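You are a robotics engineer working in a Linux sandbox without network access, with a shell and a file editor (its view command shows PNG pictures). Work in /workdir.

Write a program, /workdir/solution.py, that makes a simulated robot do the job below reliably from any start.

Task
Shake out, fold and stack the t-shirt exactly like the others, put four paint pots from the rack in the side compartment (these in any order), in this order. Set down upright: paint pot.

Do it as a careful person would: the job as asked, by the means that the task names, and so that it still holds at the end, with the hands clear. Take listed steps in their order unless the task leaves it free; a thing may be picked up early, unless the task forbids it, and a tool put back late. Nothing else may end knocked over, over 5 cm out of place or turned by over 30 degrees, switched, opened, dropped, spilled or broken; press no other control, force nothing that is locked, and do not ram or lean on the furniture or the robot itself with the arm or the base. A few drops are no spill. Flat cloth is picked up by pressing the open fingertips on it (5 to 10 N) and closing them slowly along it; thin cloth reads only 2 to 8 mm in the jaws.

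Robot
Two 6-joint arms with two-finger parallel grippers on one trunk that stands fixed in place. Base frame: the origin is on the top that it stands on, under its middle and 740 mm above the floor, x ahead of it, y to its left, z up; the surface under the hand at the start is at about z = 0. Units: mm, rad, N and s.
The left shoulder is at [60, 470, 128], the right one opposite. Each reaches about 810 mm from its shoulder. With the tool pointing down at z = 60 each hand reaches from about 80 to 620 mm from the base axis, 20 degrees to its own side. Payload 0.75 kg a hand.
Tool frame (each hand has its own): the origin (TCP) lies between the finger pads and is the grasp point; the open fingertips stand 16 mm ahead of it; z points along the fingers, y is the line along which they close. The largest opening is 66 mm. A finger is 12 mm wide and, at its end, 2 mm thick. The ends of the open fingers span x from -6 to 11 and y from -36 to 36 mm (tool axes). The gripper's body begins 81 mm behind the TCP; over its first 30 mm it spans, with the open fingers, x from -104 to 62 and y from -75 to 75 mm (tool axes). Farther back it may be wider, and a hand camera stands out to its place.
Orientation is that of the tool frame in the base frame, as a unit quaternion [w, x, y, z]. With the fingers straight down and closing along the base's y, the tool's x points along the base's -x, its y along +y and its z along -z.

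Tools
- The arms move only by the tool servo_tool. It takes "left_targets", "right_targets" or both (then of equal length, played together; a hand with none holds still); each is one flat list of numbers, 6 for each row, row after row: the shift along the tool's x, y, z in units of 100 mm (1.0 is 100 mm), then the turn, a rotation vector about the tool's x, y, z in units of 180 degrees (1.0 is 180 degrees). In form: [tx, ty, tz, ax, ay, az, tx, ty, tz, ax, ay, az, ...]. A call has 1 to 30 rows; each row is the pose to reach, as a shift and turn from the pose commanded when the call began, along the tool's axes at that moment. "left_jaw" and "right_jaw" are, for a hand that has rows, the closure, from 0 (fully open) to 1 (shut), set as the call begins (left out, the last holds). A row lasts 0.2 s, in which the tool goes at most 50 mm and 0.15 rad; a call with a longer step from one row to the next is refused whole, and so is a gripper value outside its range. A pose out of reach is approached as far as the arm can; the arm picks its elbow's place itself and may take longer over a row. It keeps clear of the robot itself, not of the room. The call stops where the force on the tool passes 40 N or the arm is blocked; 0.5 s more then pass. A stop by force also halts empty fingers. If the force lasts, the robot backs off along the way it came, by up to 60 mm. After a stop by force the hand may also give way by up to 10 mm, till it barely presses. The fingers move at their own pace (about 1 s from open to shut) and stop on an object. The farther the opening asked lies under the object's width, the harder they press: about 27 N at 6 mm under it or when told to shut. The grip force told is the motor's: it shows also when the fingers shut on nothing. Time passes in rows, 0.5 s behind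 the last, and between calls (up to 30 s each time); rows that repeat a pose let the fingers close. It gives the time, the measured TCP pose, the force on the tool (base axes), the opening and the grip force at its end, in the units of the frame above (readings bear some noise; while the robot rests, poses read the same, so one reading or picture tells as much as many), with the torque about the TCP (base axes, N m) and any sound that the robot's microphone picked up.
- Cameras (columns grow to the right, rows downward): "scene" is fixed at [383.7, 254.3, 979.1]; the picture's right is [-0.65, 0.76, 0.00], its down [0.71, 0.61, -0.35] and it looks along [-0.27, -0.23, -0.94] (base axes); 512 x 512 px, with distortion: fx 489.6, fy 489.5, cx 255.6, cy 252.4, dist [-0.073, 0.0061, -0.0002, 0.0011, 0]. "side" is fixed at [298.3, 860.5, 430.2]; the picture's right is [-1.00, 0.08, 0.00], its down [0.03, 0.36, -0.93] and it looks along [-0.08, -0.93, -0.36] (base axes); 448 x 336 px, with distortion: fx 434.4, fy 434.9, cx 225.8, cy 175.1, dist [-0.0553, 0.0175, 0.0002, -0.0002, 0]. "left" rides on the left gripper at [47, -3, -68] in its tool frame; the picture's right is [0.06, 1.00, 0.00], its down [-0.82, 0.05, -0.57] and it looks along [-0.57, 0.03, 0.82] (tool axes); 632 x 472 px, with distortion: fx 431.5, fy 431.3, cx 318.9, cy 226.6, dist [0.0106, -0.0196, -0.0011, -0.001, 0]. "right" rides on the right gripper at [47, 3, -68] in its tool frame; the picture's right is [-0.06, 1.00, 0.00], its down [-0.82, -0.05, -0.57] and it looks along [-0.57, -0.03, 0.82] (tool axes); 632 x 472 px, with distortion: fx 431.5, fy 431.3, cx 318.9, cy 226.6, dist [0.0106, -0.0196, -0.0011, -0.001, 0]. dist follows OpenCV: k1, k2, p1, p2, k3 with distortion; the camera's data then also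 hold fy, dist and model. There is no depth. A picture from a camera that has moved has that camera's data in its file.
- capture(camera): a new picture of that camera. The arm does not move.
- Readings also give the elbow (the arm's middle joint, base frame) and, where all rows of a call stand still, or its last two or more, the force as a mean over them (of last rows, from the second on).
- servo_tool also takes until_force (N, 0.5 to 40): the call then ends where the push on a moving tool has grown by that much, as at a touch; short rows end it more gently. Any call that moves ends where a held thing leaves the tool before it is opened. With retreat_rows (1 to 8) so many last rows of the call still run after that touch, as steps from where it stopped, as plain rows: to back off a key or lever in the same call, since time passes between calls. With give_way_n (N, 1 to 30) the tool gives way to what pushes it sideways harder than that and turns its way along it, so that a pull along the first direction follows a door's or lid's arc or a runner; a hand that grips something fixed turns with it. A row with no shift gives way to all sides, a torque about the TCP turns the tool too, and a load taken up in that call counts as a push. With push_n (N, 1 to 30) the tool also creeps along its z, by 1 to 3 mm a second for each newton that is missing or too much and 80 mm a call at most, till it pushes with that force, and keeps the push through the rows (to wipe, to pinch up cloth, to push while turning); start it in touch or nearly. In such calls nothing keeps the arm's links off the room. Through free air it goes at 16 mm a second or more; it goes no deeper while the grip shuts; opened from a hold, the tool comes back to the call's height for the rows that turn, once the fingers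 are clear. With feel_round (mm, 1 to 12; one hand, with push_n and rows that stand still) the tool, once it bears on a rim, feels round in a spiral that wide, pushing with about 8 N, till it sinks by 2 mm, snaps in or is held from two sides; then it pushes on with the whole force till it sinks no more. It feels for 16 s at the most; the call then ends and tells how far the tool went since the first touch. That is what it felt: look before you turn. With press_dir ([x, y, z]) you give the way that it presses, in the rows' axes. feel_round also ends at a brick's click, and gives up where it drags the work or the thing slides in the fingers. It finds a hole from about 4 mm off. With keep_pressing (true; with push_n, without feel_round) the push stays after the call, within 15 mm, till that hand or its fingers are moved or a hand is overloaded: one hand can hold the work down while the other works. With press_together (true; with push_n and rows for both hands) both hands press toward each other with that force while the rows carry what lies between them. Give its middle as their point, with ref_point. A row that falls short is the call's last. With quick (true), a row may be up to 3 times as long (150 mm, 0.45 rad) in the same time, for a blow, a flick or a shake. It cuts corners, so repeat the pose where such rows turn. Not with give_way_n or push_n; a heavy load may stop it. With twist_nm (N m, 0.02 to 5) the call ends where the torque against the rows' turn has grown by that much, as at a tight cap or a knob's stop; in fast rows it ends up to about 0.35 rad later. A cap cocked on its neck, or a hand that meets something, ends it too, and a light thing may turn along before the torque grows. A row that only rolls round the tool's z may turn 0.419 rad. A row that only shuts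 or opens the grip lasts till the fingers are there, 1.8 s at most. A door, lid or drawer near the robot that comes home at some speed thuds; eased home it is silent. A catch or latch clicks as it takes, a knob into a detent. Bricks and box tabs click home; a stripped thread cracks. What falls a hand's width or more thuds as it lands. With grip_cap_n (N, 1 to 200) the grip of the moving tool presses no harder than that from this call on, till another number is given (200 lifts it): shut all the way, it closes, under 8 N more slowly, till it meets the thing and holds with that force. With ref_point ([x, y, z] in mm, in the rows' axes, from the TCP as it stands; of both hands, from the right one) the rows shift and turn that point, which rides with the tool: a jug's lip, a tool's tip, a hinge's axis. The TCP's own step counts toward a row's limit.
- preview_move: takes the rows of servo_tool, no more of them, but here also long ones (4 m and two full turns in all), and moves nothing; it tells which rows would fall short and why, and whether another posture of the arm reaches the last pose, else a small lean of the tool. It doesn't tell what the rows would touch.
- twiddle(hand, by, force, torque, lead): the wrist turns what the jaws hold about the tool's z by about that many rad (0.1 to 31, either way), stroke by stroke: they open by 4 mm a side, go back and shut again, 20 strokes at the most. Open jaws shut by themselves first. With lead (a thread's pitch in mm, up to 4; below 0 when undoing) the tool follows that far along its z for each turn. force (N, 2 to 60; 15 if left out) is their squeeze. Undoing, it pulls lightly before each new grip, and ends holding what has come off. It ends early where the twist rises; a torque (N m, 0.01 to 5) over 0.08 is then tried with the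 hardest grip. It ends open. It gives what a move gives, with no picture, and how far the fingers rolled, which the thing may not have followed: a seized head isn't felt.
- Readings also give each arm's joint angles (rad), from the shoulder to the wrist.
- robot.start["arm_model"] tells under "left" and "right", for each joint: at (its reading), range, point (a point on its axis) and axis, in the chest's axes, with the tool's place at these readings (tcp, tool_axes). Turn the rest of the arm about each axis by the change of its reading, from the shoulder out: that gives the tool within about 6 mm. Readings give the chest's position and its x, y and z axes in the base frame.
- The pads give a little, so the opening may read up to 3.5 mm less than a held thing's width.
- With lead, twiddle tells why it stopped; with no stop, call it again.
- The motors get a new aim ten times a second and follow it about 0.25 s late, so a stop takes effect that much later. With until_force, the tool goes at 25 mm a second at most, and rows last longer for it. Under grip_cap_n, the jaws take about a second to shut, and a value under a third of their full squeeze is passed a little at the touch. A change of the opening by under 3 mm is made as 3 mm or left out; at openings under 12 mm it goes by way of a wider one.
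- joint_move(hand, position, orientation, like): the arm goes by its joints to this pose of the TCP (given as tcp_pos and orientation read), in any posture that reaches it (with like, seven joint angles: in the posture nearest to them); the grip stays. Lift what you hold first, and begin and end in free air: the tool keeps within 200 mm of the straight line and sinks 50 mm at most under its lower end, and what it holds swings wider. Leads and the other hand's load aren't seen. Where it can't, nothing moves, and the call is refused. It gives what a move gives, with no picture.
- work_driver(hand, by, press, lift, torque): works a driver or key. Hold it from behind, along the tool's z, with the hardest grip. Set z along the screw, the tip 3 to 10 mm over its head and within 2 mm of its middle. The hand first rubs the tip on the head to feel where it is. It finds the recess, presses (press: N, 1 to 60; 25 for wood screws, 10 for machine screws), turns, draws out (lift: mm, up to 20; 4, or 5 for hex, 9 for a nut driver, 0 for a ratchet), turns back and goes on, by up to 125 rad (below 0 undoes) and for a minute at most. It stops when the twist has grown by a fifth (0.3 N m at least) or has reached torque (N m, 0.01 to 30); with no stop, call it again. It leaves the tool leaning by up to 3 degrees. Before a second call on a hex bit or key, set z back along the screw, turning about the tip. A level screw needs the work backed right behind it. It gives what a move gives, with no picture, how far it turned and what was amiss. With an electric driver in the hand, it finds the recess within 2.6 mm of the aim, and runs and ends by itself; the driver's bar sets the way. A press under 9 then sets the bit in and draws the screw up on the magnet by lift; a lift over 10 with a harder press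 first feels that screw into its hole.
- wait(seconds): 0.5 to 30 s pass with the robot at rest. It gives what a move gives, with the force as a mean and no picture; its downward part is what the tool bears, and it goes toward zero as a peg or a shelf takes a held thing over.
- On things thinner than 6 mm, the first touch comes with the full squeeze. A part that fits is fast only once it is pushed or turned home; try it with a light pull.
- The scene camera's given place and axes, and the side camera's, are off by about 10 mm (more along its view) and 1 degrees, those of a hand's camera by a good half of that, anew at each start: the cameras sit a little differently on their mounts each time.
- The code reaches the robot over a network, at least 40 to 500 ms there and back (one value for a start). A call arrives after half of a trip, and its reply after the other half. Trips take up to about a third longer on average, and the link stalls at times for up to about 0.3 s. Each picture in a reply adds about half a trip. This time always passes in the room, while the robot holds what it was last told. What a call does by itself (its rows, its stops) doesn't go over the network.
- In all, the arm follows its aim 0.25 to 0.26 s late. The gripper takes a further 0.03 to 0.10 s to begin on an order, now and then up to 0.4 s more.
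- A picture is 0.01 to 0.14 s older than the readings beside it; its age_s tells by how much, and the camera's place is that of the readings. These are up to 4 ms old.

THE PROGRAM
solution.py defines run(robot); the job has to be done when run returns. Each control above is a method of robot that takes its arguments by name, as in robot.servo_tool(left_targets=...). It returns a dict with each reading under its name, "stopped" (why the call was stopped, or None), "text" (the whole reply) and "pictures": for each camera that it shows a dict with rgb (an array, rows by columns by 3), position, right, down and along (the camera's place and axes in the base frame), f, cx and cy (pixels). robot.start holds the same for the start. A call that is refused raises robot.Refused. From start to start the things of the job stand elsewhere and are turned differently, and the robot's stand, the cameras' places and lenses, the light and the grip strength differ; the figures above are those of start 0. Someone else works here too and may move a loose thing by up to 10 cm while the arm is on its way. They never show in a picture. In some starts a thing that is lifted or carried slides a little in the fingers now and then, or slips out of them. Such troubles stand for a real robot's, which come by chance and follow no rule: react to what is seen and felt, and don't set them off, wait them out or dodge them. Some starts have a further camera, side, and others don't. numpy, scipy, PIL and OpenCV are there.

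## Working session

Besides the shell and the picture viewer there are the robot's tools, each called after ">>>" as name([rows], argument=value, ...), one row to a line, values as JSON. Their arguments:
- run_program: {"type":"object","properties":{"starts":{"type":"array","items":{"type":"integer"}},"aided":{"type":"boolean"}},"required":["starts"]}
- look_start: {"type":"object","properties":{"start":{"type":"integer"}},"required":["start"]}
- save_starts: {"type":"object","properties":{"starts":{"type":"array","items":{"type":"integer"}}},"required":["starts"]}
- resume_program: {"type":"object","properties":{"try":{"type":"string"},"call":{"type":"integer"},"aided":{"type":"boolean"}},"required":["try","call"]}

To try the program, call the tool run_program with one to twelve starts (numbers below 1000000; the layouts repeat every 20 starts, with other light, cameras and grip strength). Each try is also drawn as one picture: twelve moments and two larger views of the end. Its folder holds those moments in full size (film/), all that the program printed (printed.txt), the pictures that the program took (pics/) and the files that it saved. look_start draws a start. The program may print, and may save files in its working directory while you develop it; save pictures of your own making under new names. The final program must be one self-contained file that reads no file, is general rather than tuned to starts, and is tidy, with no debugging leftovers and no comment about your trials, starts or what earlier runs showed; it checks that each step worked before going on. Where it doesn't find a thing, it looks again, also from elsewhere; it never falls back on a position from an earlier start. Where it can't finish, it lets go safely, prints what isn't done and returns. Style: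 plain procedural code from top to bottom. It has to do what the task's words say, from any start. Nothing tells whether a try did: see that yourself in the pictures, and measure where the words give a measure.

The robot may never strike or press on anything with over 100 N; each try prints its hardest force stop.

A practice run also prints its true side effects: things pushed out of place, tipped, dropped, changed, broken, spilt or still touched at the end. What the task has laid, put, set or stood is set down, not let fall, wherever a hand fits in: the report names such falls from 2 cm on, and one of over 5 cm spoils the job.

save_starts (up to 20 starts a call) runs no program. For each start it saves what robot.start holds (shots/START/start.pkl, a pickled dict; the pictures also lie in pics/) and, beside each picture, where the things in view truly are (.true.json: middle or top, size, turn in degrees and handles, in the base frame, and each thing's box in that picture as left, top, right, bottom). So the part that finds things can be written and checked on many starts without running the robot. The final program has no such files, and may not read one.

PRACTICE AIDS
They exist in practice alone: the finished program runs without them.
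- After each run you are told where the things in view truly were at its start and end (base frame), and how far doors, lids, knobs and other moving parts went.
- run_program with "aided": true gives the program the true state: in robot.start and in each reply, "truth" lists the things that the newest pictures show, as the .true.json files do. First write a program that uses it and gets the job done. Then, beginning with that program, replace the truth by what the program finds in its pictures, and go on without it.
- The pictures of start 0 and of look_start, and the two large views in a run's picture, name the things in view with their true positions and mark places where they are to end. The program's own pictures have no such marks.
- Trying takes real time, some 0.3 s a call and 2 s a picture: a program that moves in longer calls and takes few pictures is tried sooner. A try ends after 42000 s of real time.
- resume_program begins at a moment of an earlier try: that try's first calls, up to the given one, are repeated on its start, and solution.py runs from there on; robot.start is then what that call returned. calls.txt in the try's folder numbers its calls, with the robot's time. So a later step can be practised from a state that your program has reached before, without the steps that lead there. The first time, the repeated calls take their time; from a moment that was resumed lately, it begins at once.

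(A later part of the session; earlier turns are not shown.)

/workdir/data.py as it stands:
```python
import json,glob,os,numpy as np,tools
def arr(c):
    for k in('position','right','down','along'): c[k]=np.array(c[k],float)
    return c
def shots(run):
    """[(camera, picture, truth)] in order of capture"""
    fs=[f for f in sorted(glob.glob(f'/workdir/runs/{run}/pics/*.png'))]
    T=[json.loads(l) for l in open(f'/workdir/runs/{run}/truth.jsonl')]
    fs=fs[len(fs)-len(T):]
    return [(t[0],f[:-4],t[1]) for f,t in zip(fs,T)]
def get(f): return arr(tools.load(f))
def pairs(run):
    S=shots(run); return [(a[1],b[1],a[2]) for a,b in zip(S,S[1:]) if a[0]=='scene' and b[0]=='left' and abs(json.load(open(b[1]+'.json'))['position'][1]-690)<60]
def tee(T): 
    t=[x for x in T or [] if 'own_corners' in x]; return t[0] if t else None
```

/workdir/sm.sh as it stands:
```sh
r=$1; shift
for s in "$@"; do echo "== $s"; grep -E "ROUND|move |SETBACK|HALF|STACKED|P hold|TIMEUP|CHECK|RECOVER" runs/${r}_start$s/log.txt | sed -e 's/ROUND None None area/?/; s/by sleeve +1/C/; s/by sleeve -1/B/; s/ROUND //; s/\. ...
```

```bash
cd /workdir && ls runs | tail -14 && bash sm.sh 034 44 45 46 47 48 49 50 51 52 53 54 55
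```

```text
033_start42
033_start43
034_start44
034_start45
034_start46
034_start47
034_start48
034_start49
034_start50
034_start51
034_start52
034_start53
034_start54
034_start55
== 44
? 29200 p 20.0|? 53796 p 0.0|B  118896 p 7080.0|>side 1|open  152784 p 0.0|>shoulders 1|ready  120616 p 7672.0
HALF [204.4 298.8 174.8] 228 10496.0 356 [232 235 239 240 241 243 244]|  P hold -236 39 4.8 3.4 [215.2 211.4] [405.8 178.8] 193 176|STACKED|? 50752 p 0.0|? 80824 p 0.0|TIMEUP|
== 45
? 30436 p 1232.0|? 57092 p 1520.0|B  109868 p 8328.0|>side 1|open  155972 p 0.0|>shoulders 1|ready  133428 p 5776.0
HALF [211.3 281.4 174. ] 220 9840.0 345 [248 248 251 252 253 254 252]
SETBACK the fold was uneven|? 94608 p 9836.0|? 84164 p 0.0|open  123380 p 0.0|>side -1|open  124768 p 0.0|>shoulders 1|open  120800 p 0.0|>side -1|open  124796 p 32.0|>side 1|TIMEUP|
== 46
? 30512 p 84.0|? 53872 p 20.0|B  103088 p 4244.0|>side 1|open  136760 p 0.0|>side 1|open  142636 p 9576.0|>shoulders -1|ready  146820 p 10372.0
HALF [204.3 298.9 171.9] 228 10672.0 349 [227 232 237 237 239 242 244]
SETBACK the fingers did not catch the cloth|? 89408 p 10280.0|C  98668 p 0.0|>shoulders 1|open  121644 p 0.0|>side -1|TIMEUP|
== 47
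? 32240 p 652.0|? 60856 p 0.0|? 80368 p 0.0|C  106916 p 1140.0|>shoulders 1|open  133732 p 32.0|>side -1|open  140528 p 0.0|>side 1|open  145796 p 10368.0|>shoulders -1|ready  155524 p 10560.0
HALF [200.4 310.9 173.6] 226 10368.0 361 [251 252 254 253 252 249 244]
SETBACK the fingers did not catch the cloth|? 95988 p 10208.0|TIMEUP|
== 48
? 28852 p 0.0|? 59004 p 68.0|C  106376 p 752.0|>shoulders 1|open  131904 p 0.0|>side -1|? 114744 p 0.0|? 112476 p 0.0|? 91404 p 0.0|? 56184 p 0.0|B  121272 p 0.0|>side 1|TIMEUP|
== 49
? 31632 p 0.0|? 52732 p 0.0|B  103380 p 1560.0|B  108716 p 0.0|>side 1|open  123100 p 9032.0|>side -1|open  130304 p 9324.0|>side -1|open  140308 p 5528.0|>shoulders -1|ready  139868 p 8992.0
HALF [205.4 287.3 175.2] 213 8816.0 345 [266 267 268 263 257 252 247]
SETBACK the fold was uneven|ready  147828 p 10088.0
SETBACK stopped in row 4 (right hand): the held thing left the tool; the commanded pose is now the measured one|? 47860 p 2580.0|TIMEUP|
== 50
? 31424 p 872.0|? 59600 p 0.0|B  119060 p 9644.0|>side 1|open  153036 p 0.0|>shoulders 1|ready  136144 p 5032.0
SETBACK the fingers did not catch the cloth|ready  131992 p 4344.0
HALF [204.7 304.2 175. ] 214 9012.0 362 [249 251 252 252 252 253 255]
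SETBACK the fold was uneven|ready  149076 p 10204.0
HALF [200.1 294.2 173.5] 222 9756.0 356 [238 239 239 239 240 240 238]|  P hold -239 48 5.8 2.4 [209.2 206.6] [398.5 169.9] 181 173|STACKED|
== 51
? 32648 p 1792.0|? 61192 p 2664.0|? 61752 p 4592.0|C  108968 p 884.0|>shoulders 1|open  133048 p 32.0|>side -1|? 116708 p 0.0|B  117476 p 0.0|>side 1|open  136496 p 8656.0|>shoulders -1|ready  137412 p 9192.0
HALF [200.1 298.2 172.8] 230 10560.0 353 [234 234 242 233 237 229 230]
SETBACK the fingers did not catch the cloth|TIMEUP|
== 52
? 30824 p 1240.0|? 67744 p 1800.0|? 75724 p 0.0|C  97888 p 0.0|>shoulders 1|ready  136888 p 6056.0
HALF [210.6 301.4 175.4] 221 9936.0 357 [240 240 240 240 240 240 240]
SETBACK the fold was uneven|ready  151056 p 10412.0
HALF [208.2 299.5 175.9] 226 10400.0 353 [242 243 243 244 245 245 244]
SETBACK the fingers did not catch the cloth|? 92076 p 10360.0|? 99596 p 0.0|TIMEUP|
== 53
? 29236 p 32.0|? 54060 p 0.0|? 82056 p 0.0|open  123324 p 0.0|>side -1|open  129436 p 48.0|>side -1|open  164160 p 9500.0|>shoulders -1|ready  145160 p 10568.0
HALF [203.1 306.  174.5] 218 9564.0 364 [250 250 251 252 255 256 259]
SETBACK the fold was uneven|ready  147584 p 10260.0
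HALF [203.3 305.4 174.2] 231 10808.0 364 [239 240 243 242 243 244 246]
SETBACK the fingers did not catch the cloth|TIMEUP|
== 54
? 29280 p 48.0|? 54104 p 0.0|? 84764 p 1368.0|C  110160 p 0.0|>shoulders 1|ready  135304 p 5840.0
SETBACK stopped in row 4 (right hand): the held thing left the tool; the commanded pose is now the measured one|? 47984 p 5984.0|? 47796 p 0.0|? 60496 p 3968.0|TIMEUP|
== 55
? 30256 p 0.0|? 57140 p 3484.0|C  120052 p 9684.0|>shoulders 1|open  135400 p 0.0|>side -1|open  126280 p 0.0|>shoulders 1|open  132020 p 692.0|>side -1|open  176252 p 9628.0|>shoulders -1|ready  152496 p 9956.0
HALF [198.8 302.4 175.8] 215 8908.0 369 [255 257 255 256 254 254 253]
SETBACK the fold was uneven|ready  155852 p 10104.0|TIMEUP|
```

```bash
cd /workdir && python tc.py 034 44 45 46 47 48 49 50 51 52 53 54 55; cat stk.py ov.py top.py
```

```text
44 out [[-2, -34], [-8, -24], [-2, 2], [-2, 2]] mid [-4, 19] neck [17, -103] 53.0 own [[-20, -86], [-86, -98], [1, 6], [-62, 16]] top 82.0 aim [2, 0] -0.4
50 out [[18, -24], [-36, 7], [-4, -15], [-12, -11]] mid [-7, 9] neck [2, -102] 59.0 own [[-12, -106], [-99, -102], [-3, 8], [-58, -10]] top 84.0 aim [-1, 2] -0.4
"""python stk.py RUN starts : half state + stacked views"""
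import sys,re,json,glob,subprocess,numpy as np,cv2,os,main as M
from data import *; from tools import tile,save; import ov
MM=1.2; ims=[]
def grid(x0,x1,y0,y1,z):
    X,Y=np.meshgrid(np.arange(x1,x0,-MM),np.arange(y1,y0,-MM),indexing='ij'); return M.at_height(np.stack([X,Y],-1),z)
for s in sys.argv[2:]:
    run=f'{sys.argv[1]}_start{s}'; L=open(f'runs/{run}/log.txt').read().split('\n'); S=shots(run); N=[json.loads(l)[2] for l in open(f'runs/{run}/truth.jsonl')]
    by=dict(zip(N,S)); fix=np.load(f'runs/{run}/fix.npy')
    for i,l in enumerate(L):
        if not l.startswith('STACKED'): continue
        h=max(k for k in range(i) if L[k].startswith('HALF')); n=[int(re.match(r'#(\d+)',x).group(1)) for x in L[:h] if ' cap scene' in x][-1]
        im=ov.warp(M.corrected(get(by[n][1]),fix),grid(170,520,80,520,6))[0]; cv2.putText(im,f'{s} #{n}',(2,14),0,.5,(255,0,0),1); row=[im]
        n=[int(re.match(r'#(\d+)',x).group(1)) for x in L[i:] if ' cap scene' in x][0]; T=by[n][2]
        p=max([x for x in T if x.get('name',x.get('what'))=='folded t-shirt'] or [x for t in S[:S.index(by[n])] for x in t[2] or [] if x.get('name',x.get('what'))=='folded t-shirt'][-2:],key=lambda x:x['centre'][2]); fr=np.r_[p['centre'][:2],M.wrap(p['yaw'],90)]
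        x1,y1=fr[0]+170,fr[1]+150; px=lambda p:(int((y1-p[1])/MM),int((x1-p[0])/MM))
        im=ov.warp(M.corrected(get(by[n][1]),fix),grid(x1-350,x1,y1-300,y1,62))[0]; t=tee(T)
        for m,col in((0,(255,255,0)),(15,(255,0,0))): cv2.polylines(im,[np.int32([px(q) for q in M.placed(fr,(M.PILE_HALF+m)*M.CORNERS)])],True,col,1)
        if t: cv2.putText(im,f"top {t['top_z']} open {t['lies_open']}",(2,14),0,.45,(255,0,0),1)
        row.append(im); n=[int(re.match(r'#(\d+)',x).group(1)) for x in L[i:] if ' cap right' in x][int(os.environ.get('K',0))]
        row.append(cv2.resize(get(by[n][1])['rgb'][20:400,100:540],(320,291),interpolation=cv2.INTER_AREA))
        ims.append(np.hstack([r[:290] for r in row])[:,:936])
save('v/a.png',np.uint8(np.clip(tile(ims,2 if len(ims)>1 else 1)*1.15,0,255)))
"""python ov.py RUN starts... : one tile per survey (scene + left cam merged)"""
import sys,re,json,numpy as np,cv2,os
from data import *; from tools import tile,save; import main as M
MM=3.6; X,Y=np.meshgrid(640-MM*np.arange(200),720-MM*np.arange(205),indexing='ij'); P=M.at_height(np.stack([X,Y],-1),4.)
def px(p): return (int((720-p[1])/MM),int((640-p[0])/MM))
def warp(c,P=P):
    uv=M.project(c,P).astype(np.float32); h,w=c['rgb'].shape[:2]
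    return cv2.remap(c['rgb'],uv[...,0],uv[...,1],cv2.INTER_LINEAR),(uv[...,0]>0)&(uv[...,0]<w-1)&(uv[...,1]>0)&(uv[...,1]<h-1)
def surveys(run):
    S=shots(run); N=[json.loads(l)[2] for l in open(f'runs/{run}/truth.jsonl')]
    return [(n,a[1],b[1],a[2]) for n,a,b in zip(N,S,S[1:]) if a[0]=='scene' and b[0]=='left']
def merged(run,a,b,P=P):
    sc=M.corrected(get(a),np.load(f'runs/{run}/fix.npy')); lf=get(b)
    view=M.from_above(sc,M.classify(sc)); known=M.ndimage.binary_erosion(M.ndimage.binary_closing(view!=0),iterations=2)
    lf=M.register(lf,M.classify(lf),M.rim_of(M.silhouette(view),known))
    A,ok=warp(sc,P); B,_=warp(lf,P); return np.ascontiguousarray(np.where(ok[...,None],A,B))
if __name__=='__main__':
    ims=[]; W=int(os.environ.get('W',9))
    for s in sys.argv[2:]:
        run=f'{sys.argv[1]}_start{s}'; L=open(f'runs/{run}/log.txt').read().split('\n'); row=[]
        for n,a,b,T in surveys(run)[1:]:
            im=merged(run,a,b); t=tee(T)
            if t:
                for k,p in zip('HhsSN',t['own_corners']+[t['neck']]): cv2.putText(im,k,tuple(np.add(px(p),(-4,4))),0,.4,(255,255,0),1)
            i=[k for k,l in enumerate(L) if l.startswith(f'#{n+1} cap')][0]; txt=' '.join(l for l in L[i+1:i+3] if not l.startswith('#') and 'fits' not in l)
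            lab=txt.replace('ROUND ','').replace('by the sleeves','D').replace('by sleeve +1','C').replace('by sleeve -1','B').strip()[:4]
            cv2.putText(im,f'{s} #{n} {lab}',(2,196),0,.42,(255,0,0),1); row.append(im)
        ims+=row+[0*row[0]]*(-len(row)%W)
    save(os.environ.get('O','v/a.png'),tile(ims,W))
"""python top.py RUN starts : straight-down right-camera view, registered on the box rim"""
import sys,re,json,numpy as np,cv2,os,main as M
from data import *; from tools import tile,save; import ov
def load(run):
    L=open(f'runs/{run}/log.txt').read().split('\n'); S=shots(run); N=[json.loads(l)[2] for l in open(f'runs/{run}/truth.jsonl')]; by=dict(zip(N,S))
    for i,l in enumerate(L):
        if l.startswith('STACKED'):
            b=[x for x in L[:i] if x.startswith('BOX')][-1]; box=np.array(re.match(r'BOX \[(.*?)\]',b).group(1).split(),float)
            n=[int(re.match(r'#(\d+)',x).group(1)) for x in L[i:] if ' cap right' in x]; m=[int(re.match(r'#(\d+)',x).group(1)) for x in L[i:] if ' cap scene' in x][0]
            yield box,[get(by[k][1]) for k in n[:2]],M.corrected(get(by[m][1]),np.load(f'runs/{run}/fix.npy')),by[m][2]
if __name__=='__main__':
    ims=[]
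    for s in sys.argv[2:]:
        for box,cams,sc,T in load(f'{sys.argv[1]}_start{s}'):
            im=cams[-1]['rgb'].copy(); cv2.putText(im,s,(2,20),0,.7,(255,0,0),2)
            rim=M.project(cams[-1],M.at_height(M.placed(box,M.BOX_HALF*M.CORNERS),30.)); cv2.polylines(im,[np.int32(rim)],True,(255,0,0),1)
            ims.append(im[:,80:560])
    save('v/a.png',tile(ims,4))
```

```bash
cd /workdir && for s in 46 47 51 52 53; do echo "=== $s"; awk '/^HALF/{buf=""} {buf=buf"\n"$0} /SETBACK the fingers did not/{print buf; exit}' runs/034_start$s/log.txt | grep -v "cap " | cut -c1-190 | head -40; done
```

```text
=== 46

HALF [204.3 298.9 171.9] 228 10672.0 349 [227 232 237 237 239 242 244]
#129[6s] servo t=257.4  | l [398 170  49] e=[0 3 8] F=[0 0 2] w=56.0 | r [209 195  48] e=[ 0 -5  7] F=[ -2 -13   0] w=28.0
   changed 0.0
#131[8s] servo t=258.8  | l [397 167  18] e=[0 3 9] F=[1 0 4] w=56.0 | r [210 200  19] e=[ 2 -5 12] F=[ -3 -18   5] w=28.0
   press ('right', [1.5, 0.0, -0.0], 4.2) ('left', [-0.1, -0.0, -1.4], 1.7)
#132[15s] servo t=259.6  | l [398 166  17] e=[ 1  3 13] F=[0 0 8] w=55.8 | r [211 203  19] e=[ 3 -3 18] F=[ 0 -1  9] w=28.0
   press ('right', [2.2, 2.3, -0.3], 9.1) ('left', [0.6, -0.5, -2.1], 5.9)
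#133[24s] servo t=260.8  | l [386 166  17] e=[ 1  0 13] F=[ 0  1 11] w=10.0 | r [211 203  19] e=[ 3 -2 18] F=[-1 -9  7] w=28.0
#134[30s] servo t=262.2  | l [386 166  17] e=[ 2  0 13] F=[ 3 -2 12] w=4.8 | r [206 204  16] e=[-2 -1 16] F=[-1 -3  5] w=0.0
   MISSED {'right': 0.0}
#135[25s] servo t=263.6  | l [386 166  17] e=[ 2  0 13] F=[ 3 -2 12] w=4.8 | r [218 204  19] e=[10 -1 18] F=[2 4 5] w=27.4
#136[20s] servo t=264.6  | l [386 166  17] e=[ 2  0 13] F=[ 3 -2 12] w=4.8 | r [210 193  31] e=[  1  -7 -10] F=[-1 -3 -3] w=36.4
#137[15s] servo t=265.4  | l [386 166  17] e=[ 2  0 13] F=[ 2 -3 11] w=4.8 | r [211 203  36] e=[ 4 -4 12] F=[ 0 -1  3] w=36.4
   press ('right', [2.5, 2.8, 16.9], 7.0)
#138[26s] servo t=266.8  | l [386 166  17] e=[ 2  0 13] F=[ 2 -2 11] w=4.8 | r [210 202  30] e=[ 2 -5  6] F=[ -3 -17   0] w=0.0
   MISSED {'right': 0.0}
#139[25s] servo t=268.3  | l [386 166  17] e=[ 2  0 13] F=[ 2 -1 11] w=4.8 | r [208 203  29] e=[ 1 -4  5] F=[1 7 1] w=28.0
#140[19s] servo t=269.3  | l [386 166  17] e=[ 2  0 13] F=[ 2 -2 11] w=4.8 | r [207 194  34] e=[-2 -6 -7] F=[ 0 -1 -2] w=36.0
#141[18s] servo t=270.3  | l [386 166  17] e=[ 2  0 13] F=[ 2 -1 10] w=4.8 | r [209 203  30] e=[-1 -3 10] F=[-1 -5  2] w=36.0
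   press ('right', [0.5, 2.5, 11.2], 5.2)
#142[14s] servo t=271.1  | l [386 166  17] e=[ 2  0 13] F=[ 2 -1 11] w=4.8 | r [209 203  26] e=[-1 -3 10] F=[-1 -5  3] w=36.0
   press ('right', [0.6, 3.1, 7.1], 5.8)
#143[26s] servo t=272.6  | l [386 166  17] e=[ 2  0 13] F=[ 1 -1 10] w=4.8 | r [209 204  26] e=[-1 -2 10] F=[0 2 2] w=0.0
   MISSED {'right': 0.0}
#144[20s] servo t=273.9  | l [386 166  17] e=[ 2  0 13] F=[ 2  0 11] w=4.8 | r [208 202  23] e=[-2 -4  6] F=[ -5 -21   0] w=28.0
#145[19s] servo t=274.9  | l [386 166  17] e=[ 2  0 13] F=[ 2 -1 10] w=4.8 | r [208 195  34] e=[-1 -5 -7] F=[ 1  4 -2] w=36.0
SETBACK the fingers did not catch the cloth
=== 47

HALF [200.4 310.9 173.6] 226 10368.0 361 [251 252 254 253 252 249 244]
#162[6s] servo t=323.2  | l [412 185  51] e=[ 0  2 10] F=[1 0 3] w=66.1 | r [208 207  51] e=[ 2 -5 10] F=[-1 -9  1] w=28.0
   changed 0.0
#164[9s] servo t=324.5  | l [414 184  18] e=[ 1  3 11] F=[ 3  0 11] w=66.1 | r [208 210  13] e=[ 3 -6 10] F=[ -4 -20   2] w=28.0
   press ('right', [1.2, -1.5, -5.8], 1.5) ('left', [1.2, 0.9, -0.5], 7.8)
#165[19s] servo t=325.3  | l [414 184  18] e=[ 1  3 11] F=[ 4  0 11] w=66.1 | r [208 213  13] e=[ 3 -3 20] F=[ -4 -23   9] w=28.0
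   press ('right', [1.5, 1.6, -5.9], 8.3) ('left', [1.2, 0.9, -0.6], 8.0)
#166[42s] servo t=327.2  | l [393 182  19] e=[ 2 -1 12] F=[ 5 -5  9] w=5.6 | r [208 214  13] e=[ 3 -2 19] F=[ -3 -20   8] w=28.0
#167[30s] servo t=328.4  | l [392 183  19] e=[ 2  0 12] F=[0 0 7] w=4.5 | r [208 215  12] e=[ 2 -1 18] F=[ -3 -17   5] w=1.8
   MISSED {'right': 1.8, 'left': 4.5}
#168[34s] servo t=330.1  | l [393 184  19] e=[ 3  1 12] F=[ 2 -1  8] w=65.5 | r [215 217  12] e=[10  1 19] F=[ 3 10  5] w=27.3
#169[19s] servo t=331.3  | l [407 185  46] e=[-6  2  5] F=[-4  2  0] w=66.1 | r [208 207  38] e=[ 1 -4 -2] F=[ -3 -13  -1] w=36.0
#170[5s] servo t=332.3  | l [414 182  19] e=[-5  1  7] F=[-4  2  3] w=66.1 | r [208 211  20] e=[ 2 -5  4] F=[ -3 -17   0] w=36.0
   press ('right', [0.7, -0.7, 1.0], 1.6) ('left', [1.1, -0.4, 0.1], 3.0)
#171[14s] servo t=333.1  | l [414 182  18] e=[-4  0 10] F=[-3  2  7] w=66.1 | r [207 213  14] e=[ 2 -3  8] F=[ -4 -22   2] w=36.0
   press ('right', [0.5, 0.9, -4.8], 3.9) ('left', [1.8, -1.4, -0.7], 6.6)
#172[14s] servo t=333.9  | l [414 182  18] e=[-4  0 10] F=[-4  2  7] w=66.1 | r [207 214  14] e=[ 2 -2 15] F=[ 0 -6  4] w=36.0
   press ('right', [0.5, 2.4, -5.0], 5.7) ('left', [1.9, -1.4, -0.8], 7.1)
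#173[35s] servo t=335.9  | l [399 182  19] e=[ 3 -1 11] F=[ 7 -5  9] w=6.3 | r [207 215  14] e=[ 2 -1 15] F=[1 4 7] w=36.0
#174[21s] servo t=337.1  | l [399 182  19] e=[ 3 -1 11] F=[ 5 -4  9] w=6.3 | r [202 216  11] e=[-3  0 12] F=[1 7 3] w=0.0
   MISSED {'right': 0.0}
#175[21s] servo t=338.3  | l [399 182  19] e=[ 3 -1 11] F=[ 6 -4  8] w=6.3 | r [211 214  13] e=[ 6 -2 14] F=[ 1 -1  5] w=27.6
#176[17s] servo t=339.3  | l [399 183  19] e=[ 2 -1 11] F=[ 5 -4  8] w=6.3 | r [209 208  30] e=[  2  -4 -10] F=[ 4 23 -2] w=35.7
#177[17s] servo t=340.4  | l [398 183  19] e=[ 2 -1 11] F=[ 6 -3  8] w=6.3 | r [208 210  30] e=[ 3 -5  7] F=[ -2 -12   0] w=35.7
   press ('right', [0.7, -1.2, 11.7], 2.3)
#178[15s] servo t=341.2  | l [398 183  19] e=[ 2 -1 11] F=[ 5 -3  9] w=6.3 | r [207 212  26] e=[ 2 -4 11] F=[ 0 -2  2] w=35.7
   press ('right', [0.3, -0.0, 6.8], 4.8)
#179[15s] servo t=342.0  | l [398 183  19] e=[ 2 -1 11] F=[ 5 -4  8] w=6.3 | r [207 212  19] e=[ 2 -4 10] F=[ 0 -3  2] w=35.7
   press ('right', [0.4, -0.1, 0.6], 4.9)
#180[13s] servo t=342.8  | l [398 183  20] e=[ 2 -1 11] F=[ 5 -2  8] w=6.3 | r [207 211  14] e=[ 2 -4  9] F=[ 0 -8  3] w=35.7
   press ('right', [0.2, -0.5, -5.1], 5.6)
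#181[25s] servo t=344.2  | l [398 183  20] e=[ 2 -1 11] F=[ 4 -3  7] w=5.9 | r [203 211  11] e=[-2 -4  6] F=[ -3 -19   0] w=0.0
   MISSED {'right': 0.0}
#182[22s] servo t=345.4  | l [398 183  20] e=[ 2 -1 11] F=[ 4 -2  8] w=5.9 | r [210 211  13] e=[ 5 -4  8] F=[ 0 -2  2] w=27.6
#183[18s] servo t=346.5  | l [398 183  20] e=[ 2 -1 11] F=[ 5 -2  8] w=5.9 | r [209 206  31] e=[  2  -6 -10] F=[ 5 23 -2] w=35.7
SETBACK the fingers did not catch the cloth
=== 51

HALF [200.1 298.2 172.8] 230 10560.0 353 [234 234 242 233 237 229 230]
#189[5s] servo t=406.3  | l [396 171  50] e=[-1  2  9] F=[ 1 -1  3] w=56.1 | r [206 196  48] e=[ 1 -4  7] F=[ -3 -20   0] w=27.9
   changed 0.0
#191[4s] servo t=407.9  | l [398 169  21] e=[ 0  2 13] F=[ 1  0 10] w=56.1 | r [207 199  15] e=[ 2 -5  9] F=[-1 -9  2] w=27.9
   press ('right', [1.0, -1.2, -3.9], 3.2) ('left', [1.2, 0.0, 1.7], 7.1)
#192[12s] servo t=408.9  | l [398 169  21] e=[ 0  2 12] F=[ 0  1 11] w=56.1 | r [206 199  12] e=[ 1 -5 12] F=[ -3 -22   3] w=27.9
   press ('right', [0.6, -0.8, -7.7], 4.3) ('left', [1.1, 0.1, 1.6], 7.9)
#193[13s] servo t=409.9  | l [398 169  21] e=[ 0  2 12] F=[ 1  1 10] w=56.1 | r [207 200  11] e=[ 2 -4 18] F=[ -3 -18   8] w=27.9
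   press ('right', [1.1, 0.6, -7.8], 8.6) ('left', [1.0, 0.1, 1.6], 7.1)
#194[22s] servo t=411.5  | l [386 168  20] e=[ 1  0 12] F=[ 3 -2  9] w=4.8 | r [207 201  11] e=[ 2 -3 18] F=[ -1 -10   7] w=27.9
#195[23s] servo t=413.1  | l [386 168  20] e=[ 1  0 12] F=[ 2 -2 10] w=3.7 | r [208 203  10] e=[ 3 -1 17] F=[1 3 5] w=0.0
   MISSED {'right': 0.0, 'left': 3.7}
#196[38s] servo t=415.7  | l [388 168  21] e=[ 2  0 13] F=[-1  2  1] w=55.1 | r [212 202  11] e=[ 7 -2 18] F=[ -2 -14   4] w=27.5
#197[19s] servo t=417.1  | l [391 170  44] e=[-6  2  3] F=[-3  2  0] w=64.3 | r [205 195  40] e=[ 0 -4 -1] F=[-1  0  0] w=35.7
#198[10s] servo t=418.2  | l [398 167  22] e=[-5  0  8] F=[-2  0  4] w=64.3 | r [206 197  20] e=[ 1 -7  5] F=[ -3 -21   1] w=35.7
   press ('right', [0.8, -2.4, 1.0], 2.4) ('left', [1.1, -2.0, 2.6], 3.8)
#199[12s] servo t=419.2  | l [399 166  21] e=[-4 -1 10] F=[-2  0  7] w=64.3 | r [207 198  13] e=[ 1 -6  7] F=[ -4 -18   0] w=35.7
   press ('right', [0.9, -1.7, -6.2], 1.7) ('left', [2.1, -2.4, 1.9], 6.6)
#200[10s] servo t=420.2  | l [399 166  21] e=[-4 -1 10] F=[-1  0  8] w=64.3 | r [207 200  12] e=[ 1 -4 15] F=[ -4 -22   5] w=35.4
   press ('right', [1.3, 0.3, -7.2], 6.3) ('left', [2.2, -2.5, 1.8], 7.2)
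#201[16s] servo t=421.9  | l [390 167  20] e=[ 0 -2  9] F=[ 6 -6  7] w=4.1 | r [207 200  12] e=[ 1 -4 15] F=[ -4 -21   5] w=35.4
#202[10s] servo t=423.2  | l [390 167  20] e=[ 0 -2  9] F=[ 3 -2  5] w=3.7 | r [199 202   8] e=[-7 -2 12] F=[-3 -8  4] w=0.0
   MISSED {'right': 0.0, 'left': 3.7}
#203[19s] servo t=425.8  | l [392 167  21] e=[ 2 -2 10] F=[0 0 1] w=55.4 | r [212 201  11] e=[ 6 -3 14] F=[ 2 -1  0] w=27.5
#204[9s] servo t=427.0  | l [390 173  36] e=[-7  4 -5] F=[-2  1 -4] w=63.6 | r [205 196  32] e=[ 0 -4 -9] F=[ 5 24 -2] w=35.4
#205[6s] servo t=428.1  | l [397 168  25] e=[-7  3  4] F=[-9  7  1] w=63.6 | r [206 198  29] e=[ 0 -5  6] F=[ -3 -16   1] w=35.4
   press ('right', [0.0, -1.4, 9.7], 3.2) ('left', [-0.2, -0.7, 6.4], 6.1)
#206[6s] servo t=429.1  | l [398 168  25] e=[-7  3  4] F=[-9  5  0] w=63.6 | r [206 201  27] e=[ 0 -3 11] F=[-1  1  3] w=35.4
   press ('right', [0.6, 1.1, 7.6], 5.7) ('left', [0.3, -0.9, 6.3], 5.2)
#207[6s] servo t=430.1  | l [398 168  24] e=[-6  2  4] F=[-7  4  1] w=63.6 | r [206 201  26] e=[ 0 -3 11] F=[0 0 3] w=35.4
   press ('right', [0.7, 0.9, 7.0], 5.8) ('left', [1.0, -1.4, 4.8], 6.3)
#208[12s] servo t=431.7  | l [390 169  21] e=[-1  2  1] F=[ 9 -6  1] w=3.7 | r [206 201  26] e=[ 0 -3 10] F=[0 0 3] w=35.4
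#209[8s] servo t=433.1  | l [390 169  21] e=[-1  2  1] F=[ 9 -7  0] w=3.7 | r [206 200  24] e=[ 0 -4  9] F=[ 0 -7  2] w=0.0
   MISSED {'right': 0.0}
#210[8s] servo t=434.4  | l [390 169  21] e=[-1  2  1] F=[ 7 -6  0] w=3.7 | r [206 200  20] e=[ 0 -4  5] F=[1 9 1] w=27.9
#211[7s] servo t=435.6  | l [390 169  21] e=[-1  2  1] F=[ 8 -5  0] w=3.7 | r [204 193  32] e=[ -2  -7 -10] F=[-1 -6 -3] w=36.0
SETBACK the fingers did not catch the cloth
=== 52

HALF [208.2 299.5 175.9] 226 10400.0 353 [242 243 243 244 245 245 244]
#145[6s] servo t=309.2  | l [415 184  51] e=[-1  3 10] F=[ 1 -1  2] w=66.0 | r [219 197  47] e=[ 1 -5  6] F=[ -4 -18   0] w=27.9
   changed 0.0
#147[8s] servo t=310.9  | l [416 181  19] e=[ 0  3 12] F=[2 0 8] w=66.0 | r [221 203  25] e=[ 2 -3 17] F=[ -3 -16   6] w=27.9
   press ('right', [1.8, 2.0, 5.5], 6.2) ('left', [0.7, 0.1, 0.2], 5.7)
#148[29s] servo t=312.8  | l [398 180  19] e=[ 1  1 12] F=[ 2 -1  8] w=5.1 | r [221 204  25] e=[ 2 -2 17] F=[ -3 -14   5] w=27.9
#149[22s] servo t=314.2  | l [398 180  19] e=[ 2  1 12] F=[ 4 -2 10] w=4.5 | r [215 206  23] e=[-4  0 15] F=[ -2 -15   3] w=0.0
   MISSED {'right': 0.0, 'left': 4.5}
#150[24s] servo t=316.0  | l [399 180  19] e=[ 3  1 12] F=[ 2 -1  9] w=65.7 | r [222 205  24] e=[ 4 -1 17] F=[0 0 5] w=27.9
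#151[15s] servo t=317.2  | l [410 184  44] e=[-6  3  3] F=[-9  6  0] w=66.0 | r [221 196  32] e=[ 2 -5 -9] F=[ 6 26 -1] w=35.7
#152[13s] servo t=318.4  | l [415 180  20] e=[-6  2  6] F=[-6  4  2] w=66.0 | r [220 200  29] e=[ 3 -6  6] F=[ -3 -21   0] w=35.7
   press ('right', [1.4, -0.8, 10.2], 2.3) ('left', [-0.5, -1.1, 0.7], 2.7)
#153[14s] servo t=319.4  | l [417 179  19] e=[-5  1  9] F=[-3  2  6] w=66.0 | r [220 203  26] e=[ 4 -3 12] F=[0 4 4] w=35.7
   press ('right', [1.7, 2.0, 6.9], 6.5) ('left', [1.0, -1.9, 0.1], 6.9)
#154[34s] servo t=321.4  | l [402 180  20] e=[ 0  0 10] F=[ 3 -2  7] w=7.2 | r [220 203  25] e=[ 4 -3 11] F=[1 2 3] w=35.7
#155[40s] servo t=323.5  | l [402 180  20] e=[ 0  0 10] F=[2 0 6] w=6.9 | r [218 204  23] e=[ 1 -3  9] F=[3 8 2] w=0.0
   MISSED {'right': 0.0}
#156[39s] servo t=324.9  | l [402 180  20] e=[ 0  0 10] F=[1 0 6] w=6.9 | r [223 204  25] e=[ 6 -3 10] F=[1 1 3] w=27.6
#157[34s] servo t=326.1  | l [402 180  20] e=[ 0  0 10] F=[1 0 6] w=6.9 | r [220 196  34] e=[ 1 -5 -8] F=[-1 -6 -2] w=35.7
#158[31s] servo t=327.3  | l [402 180  20] e=[ 0  0 10] F=[1 0 5] w=6.9 | r [222 204  35] e=[ 4 -3 13] F=[1 3 3] w=35.7
   press ('right', [3.1, 2.8, 15.6], 6.3)
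#159[35s] servo t=328.7  | l [401 180  20] e=[ 0  0 10] F=[ 1 -1  6] w=6.9 | r [221 204  31] e=[ 4 -3 10] F=[2 5 3] w=0.0
   MISSED {'right': 0.0}
#160[33s] servo t=330.1  | l [401 180  20] e=[ 0  0 10] F=[1 0 5] w=6.9 | r [221 204  30] e=[ 4 -3  9] F=[2 6 2] w=27.9
#161[26s] servo t=331.3  | l [401 180  20] e=[ 0  0 10] F=[ 1 -1  5] w=6.9 | r [219 195  34] e=[ 0 -6 -7] F=[ 0  4 -1] w=36.0
SETBACK the fingers did not catch the cloth
=== 53

HALF [203.3 305.4 174.2] 231 10808.0 364 [239 240 243 242 243 244 246]
#179[6s] servo t=375.4  | l [406 183  50] e=[-1  3  9] F=[0 0 2] w=60.1 | r [210 202  46] e=[-1 -4  5] F=[ -5 -21   0] w=28.1
   changed 0.0
#181[7s] servo t=376.8  | l [408 182  21] e=[ 1  3 13] F=[ 0  0 12] w=60.4 | r [212 209  25] e=[ 0 -2 16] F=[ 0 -1  4] w=28.1
   press ('right', [0.4, 2.3, 6.0], 5.0) ('left', [1.4, 0.7, 1.9], 10.0)
#182[19s] servo t=377.7  | l [408 182  21] e=[ 1  3 13] F=[ 2  0 13] w=60.4 | r [212 211  25] e=[ 0  0 21] F=[0 0 7] w=28.1
   press ('right', [0.8, 4.2, 5.7], 8.3) ('left', [1.4, 0.7, 1.8], 11.3)
#183[38s] servo t=379.5  | l [393 180  20] e=[ 0  1 12] F=[ 2 -1 11] w=5.3 | r [212 211  24] e=[ 1  0 20] F=[1 0 7] w=27.7
#184[101s] servo t=385.2  | l [393 180  20] e=[ 0  1 12] F=[0 1 9] w=4.0 | r [211 211  23] e=[-1  0 19] F=[-1 -5  6] w=0.0
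   MISSED {'right': 0.0, 'left': 4.0}
#185[34s] servo t=387.3  | l [397 180  21] e=[ 4  0 13] F=[ 5 -2  9] w=59.7 | r [211 210  24] e=[-1 -1 20] F=[ -3 -14   0] w=28.1
#186[14s] servo t=388.4  | l [400 184  39] e=[-7  3 -2] F=[-4  1 -2] w=65.7 | r [208 202  30] e=[ -3  -4 -11] F=[ 3 19 -4] w=36.0
#187[12s] servo t=389.6  | l [407 180  22] e=[-7  2  4] F=[-7  5  0] w=65.7 | r [210 209  33] e=[-4 -1  9] F=[0 4 2] w=36.0
   press ('right', [-1.1, 2.6, 14.0], 6.9) ('left', [-0.5, -0.6, 3.5], 3.6)
#188[12s] servo t=390.6  | l [408 180  21] e=[-6  2  6] F=[-6  3  4] w=65.7 | r [210 209  32] e=[-4 -2  8] F=[0 4 2] w=36.0
   press ('right', [-0.8, 2.3, 13.0], 6.3) ('left', [0.4, -1.1, 2.4], 7.2)
#189[22s] servo t=391.9  | l [398 180  21] e=[0 1 6] F=[ 6 -5  5] w=4.0 | r [210 209  32] e=[-3 -2  7] F=[0 3 1] w=36.0
#190[17s] servo t=393.1  | l [398 180  21] e=[0 1 6] F=[ 6 -4  5] w=4.0 | r [211 209  31] e=[-3 -2  7] F=[0 4 1] w=0.0
   MISSED {'right': 0.0, 'left': 4.0}
#191[29s] servo t=395.2  | l [399 181  21] e=[0 1 6] F=[2 0 4] w=59.4 | r [211 209  32] e=[-3 -2  8] F=[ 2 10  1] w=28.1
#192[15s] servo t=396.3  | l [400 184  39] e=[-8  3 -2] F=[-2  0 -3] w=66.0 | r [210 202  34] e=[-2 -5 -6] F=[ 0  0 -3] w=36.0
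#193[6s] servo t=397.4  | l [408 181  23] e=[-7  3  4] F=[-7  5  1] w=66.0 | r [211 208  30] e=[-2 -3 10] F=[-2 -5  2] w=36.0
   press ('right', [-0.3, 1.7, 10.9], 5.4) ('left', [0.8, 0.3, 4.4], 4.8)
#194[13s] servo t=398.4  | l [409 180  22] e=[-6  2  5] F=[-7  5  2] w=66.0 | r [211 208  24] e=[-2 -4  8] F=[ -4 -17   0] w=36.0
   press ('right', [-0.5, 1.4, 5.1], 3.7) ('left', [1.6, -0.6, 3.3], 6.4)
#195[13s] servo t=399.3  | l [410 180  22] e=[-5  2  5] F=[-3  1  3] w=66.0 | r [211 209  23] e=[-2 -3 14] F=[0 0 8] w=36.0
   press ('right', [-0.5, 2.5, 4.3], 11.7) ('left', [2.5, -1.3, 3.0], 6.8)
#196[21s] servo t=400.6  | l [400 181  22] e=[0 2 5] F=[ 7 -5  3] w=3.6 | r [211 209  23] e=[-2 -2 14] F=[0 2 6] w=36.0
#197[21s] servo t=402.1  | l [400 181  22] e=[0 2 5] F=[ 7 -5  2] w=3.6 | r [214 210  22] e=[ 1 -1 13] F=[1 4 5] w=0.0
   MISSED {'right': 0.0}
#198[24s] servo t=403.8  | l [400 182  22] e=[0 2 5] F=[ 7 -3  2] w=3.6 | r [213 210  23] e=[ 1 -2 14] F=[ -2 -14   0] w=28.1
#199[18s] servo t=405.1  | l [400 182  22] e=[0 2 5] F=[ 5 -5  2] w=3.6 | r [212 202  34] e=[ 1 -4 -7] F=[ 1  6 -3] w=36.0
SETBACK the fingers did not catch the cloth
```

```bash
cd /workdir && diff parts_033/h_fold.py parts/h_fold.py; diff parts_033/f_cloth.py parts/f_cloth.py; diff parts_033/e_motion.py parts/e_motion.py
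```

```text
3c3,4
< FOLD_LINE = -12  # from the print's lower edge
---
> # From the print's lower edge to the hem, from its tips to the neck, and from the neck to a good fold.
> PRINT_TO_HEM, PRINT_TO_NECK, UPPER_HALF = 248, 117, 234
8,11c9,13
<     places = np.arange(20, 110, 15)
<     low, high = np.array([FOLD_LINE, 1]) @ np.polyfit(places, extent(mask, frame, 0, places), 1)
<     right, left = placed(frame, [[low + 16, FOLD_LINE], [high - 16, FOLD_LINE]])
<     log('  F hold', frame, right, left, round(radius('right', right)))  # DBG
---
>     slack = np.clip(PRINT_TO_HEM - extent(mask, frame, 1, [-135, 135])[:, 1], -5, 20)
>     lines, places = state["fold_line"] - slack / 2, np.arange(20, 110, 15)
>     slopes, offsets = np.polyfit(places, extent(mask, frame, 0, places), 1)
>     right, left = placed(frame, np.c_[offsets + slopes * lines + [16, -16], lines])
>     log('  F hold', frame, right, left, round(radius('right', right)), lines)  # DBG
25c27,29
<     """The halved shirt's silhouette and the frame at the middle of its fold, if it was folded well."""
---
>     """The halved shirt's silhouette, the frame at the middle of its fold and the neck's distance from it.
> 
>     A shirt that is folded unevenly is opened again."""
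26a31,32
>     if area(printed) < 7000:
>         raise Setback("the shirt was not folded in half")
28c34,35
<     top = -extent(mask, frame, 1, [-165, -150, -104, -55, 0, 55, 104, 150, 165])[:, 0]
---
>     neck = PRINT_TO_NECK - np.percentile(local(frame, GRID[printed])[:, 1], 0.5)
>     length = -extent(mask, frame, 1, np.arange(-150, 151, 25))[:, 0]
30,44c37,45
<     log('HALF', frame, area(printed), area(mask), round(width), np.int32(extent(mask, frame, 0, [-40, -100, -160, -200]).ravel()), np.int32(top), neck_offset(mask, frame))  # DBG
<     if area(printed) < 7000 or abs(width - 350) > 30 or top.max() > 262 or top[3:6].min() < 212:
<         raise Setback("the shirt was not folded in half")
<     return mask, frame
< 
< 
< def neck_offset(mask, frame):
<     """How far across the frame the collar lies, from the two points at its sides."""
<     places = np.arange(-110, 111, 2)
<     top = extent(mask, frame, 1, places)[:, 0]
< 
<     def prominence(middle):
<         return np.interp(middle + np.array([-75, -52, -30, 30, 52, 75]), places, top) @ [1, -2, 1, 1, -2, 1]
< 
<     return max(range(-30, 31), key=prominence)
---
>     log('HALF', frame, round(neck), area(printed), round(width), np.int32(length[::2]))  # DBG
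>     if abs(width - 350) < 30 and abs(neck - UPPER_HALF) < 13 and length.max() < 258:
>         return mask, frame, neck
>     state["fold_line"] += np.clip((UPPER_HALF - neck) / 2, -8, 8)
>     pinches = by_shoulders(mask, np.r_[placed(frame, [0, -neck]), frame[2]], -1)
>     if pinches:
>         pinch(pinches)
>         lay_by_shoulders()
>     raise Setback("the fold was uneven")
47c48
< def stack_shirt(mask, frame, pile):
---
> def stack_shirt(mask, frame, neck):
49,51c50,53
<     shoulder = neck_offset(mask, frame) - 101
<     top, bottom = extent(mask, frame, 1, [shoulder])[0, 0], extent(mask, frame, 1, [-86])[0, 1]
<     gather = np.clip(2 * (-top - 223) + 14, 26, 50)
---
>     pile, along = pile_frame(), toward(frame[2])
>     top, bottom = extent(mask, frame, 1, [-101])[0, 0], extent(mask, frame, 1, [-86])[0, 1]
>     # The hem ends beyond the shoulder or short of it; the left hand has to gather both.
>     gather = np.clip(max(7 - top - neck, 2 * (neck - UPPER_HALF)) + 24, 30, 50)
53,56c55,57
<     left, right = placed(frame, [[shoulder, top + width / 2 - 5], [-86, bottom - 19]])
<     along = toward(frame[2])
<     pinch({"right": (*right, azimuth("right", right) - 162, 0), "left": (*left, frame[2] - 270, 0)},
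<           width={"right": 28, "left": width}, slide={"right": 0 * along, "left": (gather + 5 - width / 2) * along})
---
>     left, right = placed(frame, [[-101, top + width / 2 - 5], [-86, bottom - 19]])
>     pinch({"right": (*right, azimuth("right", right) - 162), "left": (*left, frame[2] - 270)},
>           width=28, sweep=(width, (gather + 5 - width / 2) * along))
59c60
<     log('  P hold', shoulder, round(top), round(gather), opening('left'), opening('right'), right, left, round(span), round(np.linalg.norm(tcp('left') - tcp('right'))))  # DBG
---
>     log('  P hold', round(top), round(gather), opening('left'), opening('right'), right, left, round(span), round(np.linalg.norm(tcp('left') - tcp('right'))))  # DBG
65c66
<         return (*placed(pile, [right[0] - PILE_HALF[0], length / 2 + 11]), PILE_TOP + right[1],
---
>         return (*placed(pile, [right[0] + 5 - PILE_HALF[0], length / 2 + 11]), PILE_TOP + right[1],
6c6,8
<     mask, known, printed = combine(look("scene"), look("left"))
---
>     scene = look("scene")
>     mask, known, printed = combine(scene, look("left"))
>     track_box(scene)
26a29,30
>     """Whether the hand reaches these places on the table without touching the box, the rack or the mast."""
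>     x, y = np.moveaxis(points, -1, 0)
28,29c32,35
<     clear_of_mast = points[..., 0] > (52 if hand == "right" else -40)
<     return (distance > 150) & (distance < 745) & (points[..., 0] < TABLE_EDGE - 22) & clear_of_mast
---
>     from_box = np.linalg.norm(np.maximum(np.abs(local(state["box"], points)) - BOX_HALF, 0), axis=-1)
>     least_x, least_gap = (52, 40) if hand == "right" else (-40, 30)
>     free = (from_box > least_gap) & ((x > 215) | (y > 105)) & (x > least_x) & (x < TABLE_EDGE - 22)
>     return free & (distance > 150) & (distance < 745)
58c64
<         return (*spot, outward, 0)
---
>         return (*spot, outward)
60c66,67
<     return (*spot, outward + np.clip(wrap(yaw - outward, 180), -freedom, freedom), 0)
---
>     return (*spot, outward + np.clip(wrap(yaw - outward, 180), -freedom, freedom))
> 
61a69,70
> def pinch(spots, width=38, height=0.0, sweep=None):
>     """Presses the open fingertips on the cloth at each (x, y, yaw) and closes them; tries again on a thin catch.
63,67c72,77
< def pinch(spots, width=38, height=0.0, slide=None):
<     """Presses the open fingertips on the cloth at each (x, y, yaw, lean) and closes them."""
<     places, widths = {}, width if isinstance(width, dict) else dict.fromkeys(spots, width)
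<     for hand, (x, y, yaw, lean) in spots.items():
<         turn = pose(hand, np.array([x, y, height + 18, yaw, lean, 0]))[1]
---
>     With a sweep, (opening, shift), the left hand moves as it closes, to gather the edges of two layers."""
>     places, widths, wads = {}, dict.fromkeys(spots, width), dict.fromkeys(spots, 2.0)
>     if sweep:
>         widths["left"], wads["left"] = sweep[0], 4.5
>     for hand, (x, y, yaw) in spots.items():
>         turn = pose(hand, np.array([x, y, height + 18, yaw, 0]))[1]
69c79
<     go({hand: [(*place[:2], max(state["goal"][hand][2], place[2] + 70), *spots[hand][2:]),
---
>     go({hand: [(*place[:2], max(state["goal"][hand][2], place[2] + 70), spots[hand][2], 0),
72c82
<     for least_wad in (2.0, 2.0, 0.8):
---
>     for last_try in (False, False, True):
74,75c84,85
<         if slide:
<             go({hand: [state["goal"][hand][:3] + np.r_[slide[hand], 0]] for hand in places}, dict.fromkeys(places, 0), step=7)
---
>         if sweep and "left" in places:
>             go({"left": [state["goal"]["left"][:3] + np.r_[sweep[1], 0]]}, {"left": 0}, step=7)
77c87,88
<         places = {hand: place for hand, place in places.items() if not least_wad < opening(hand) < 22}
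---
>         places = {hand: place for hand, place in places.items()
>                   if not (holds_cloth(hand) and (last_try or opening(hand) > wads[hand]))}
80,83c91,94
<         log('   MISSED', list(places))  # DBG
<         go({hand: [place + [0, 0, 45]] for hand, place in places.items()})
<         grip({hand: widths[hand] + 10 for hand in places})
<         go({hand: [place + [0, 0, 22]] for hand, place in places.items()})
---
>         log('   MISSED', {h: opening(h) for h in places})  # DBG
>         grip({hand: widths[hand] for hand in places})
>         go({hand: [place + [0, 0, 45], place + [0, 0, 22]] for hand, place in places.items()},
>            {hand: min(66, widths[hand] + 8) for hand in places})
99,100c110,111
< def let_go(*hands, brush=(0, 0), width=42):
<     """Opens the hands and draws them back, after brushing the pinched tuft flat if asked to."""
---
> def let_go(*hands, width=42):
>     """Opens the hands and draws them back along their fingers, then up."""
102,107c113,114
<     ways = {}
<     for hand in hands:
<         place = state["goal"][hand][:3] + np.r_[brush, 0]
<         back = place - 35 * state["command"][hand][1][:, 2]
<         ways[hand] = [place, back + [0, 0, 15], back + [0, 0, 110]]
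<     go(ways)
---
>     backs = {hand: state["goal"][hand][:3] - 35 * state["command"][hand][1][:, 2] for hand in hands}
>     go({hand: [back + [0, 0, 15], back + [0, 0, 110]] for hand, back in backs.items()})
2,3c2,3
< # A hand's goal is (x, y, z, yaw, lean, roll). It points down, tipped by lean toward its yaw and by roll
< # to the right of that, and further outward if it has to be to reach.
---
> # A hand's goal is (x, y, z, yaw, lean). It points down, tipped by lean toward its yaw, and further outward
> # if it has to be to reach.
5c5
< PARK = {"left": (400, 660, 340, -106, 0, 0), "right": (280, -430, 280, 20, 0, 0)}
---
> PARK = {"left": (400, 660, 340, -106, 0), "right": (280, -430, 280, 20, 0)}
54c54
<     state["goal"][hand] = np.r_[tcp(hand), outward + wrap(heading(-upright[:, 0]) - outward), 0, 0]
---
>     state["goal"][hand] = np.r_[tcp(hand), outward + wrap(heading(-upright[:, 0]) - outward), 0]
66c66
<     down = tipped(goal[5], goal[3] - 90)[0] @ tipped(goal[4], goal[3])[0] @ down
---
>     down = tipped(goal[4], goal[3])[0] @ down
```

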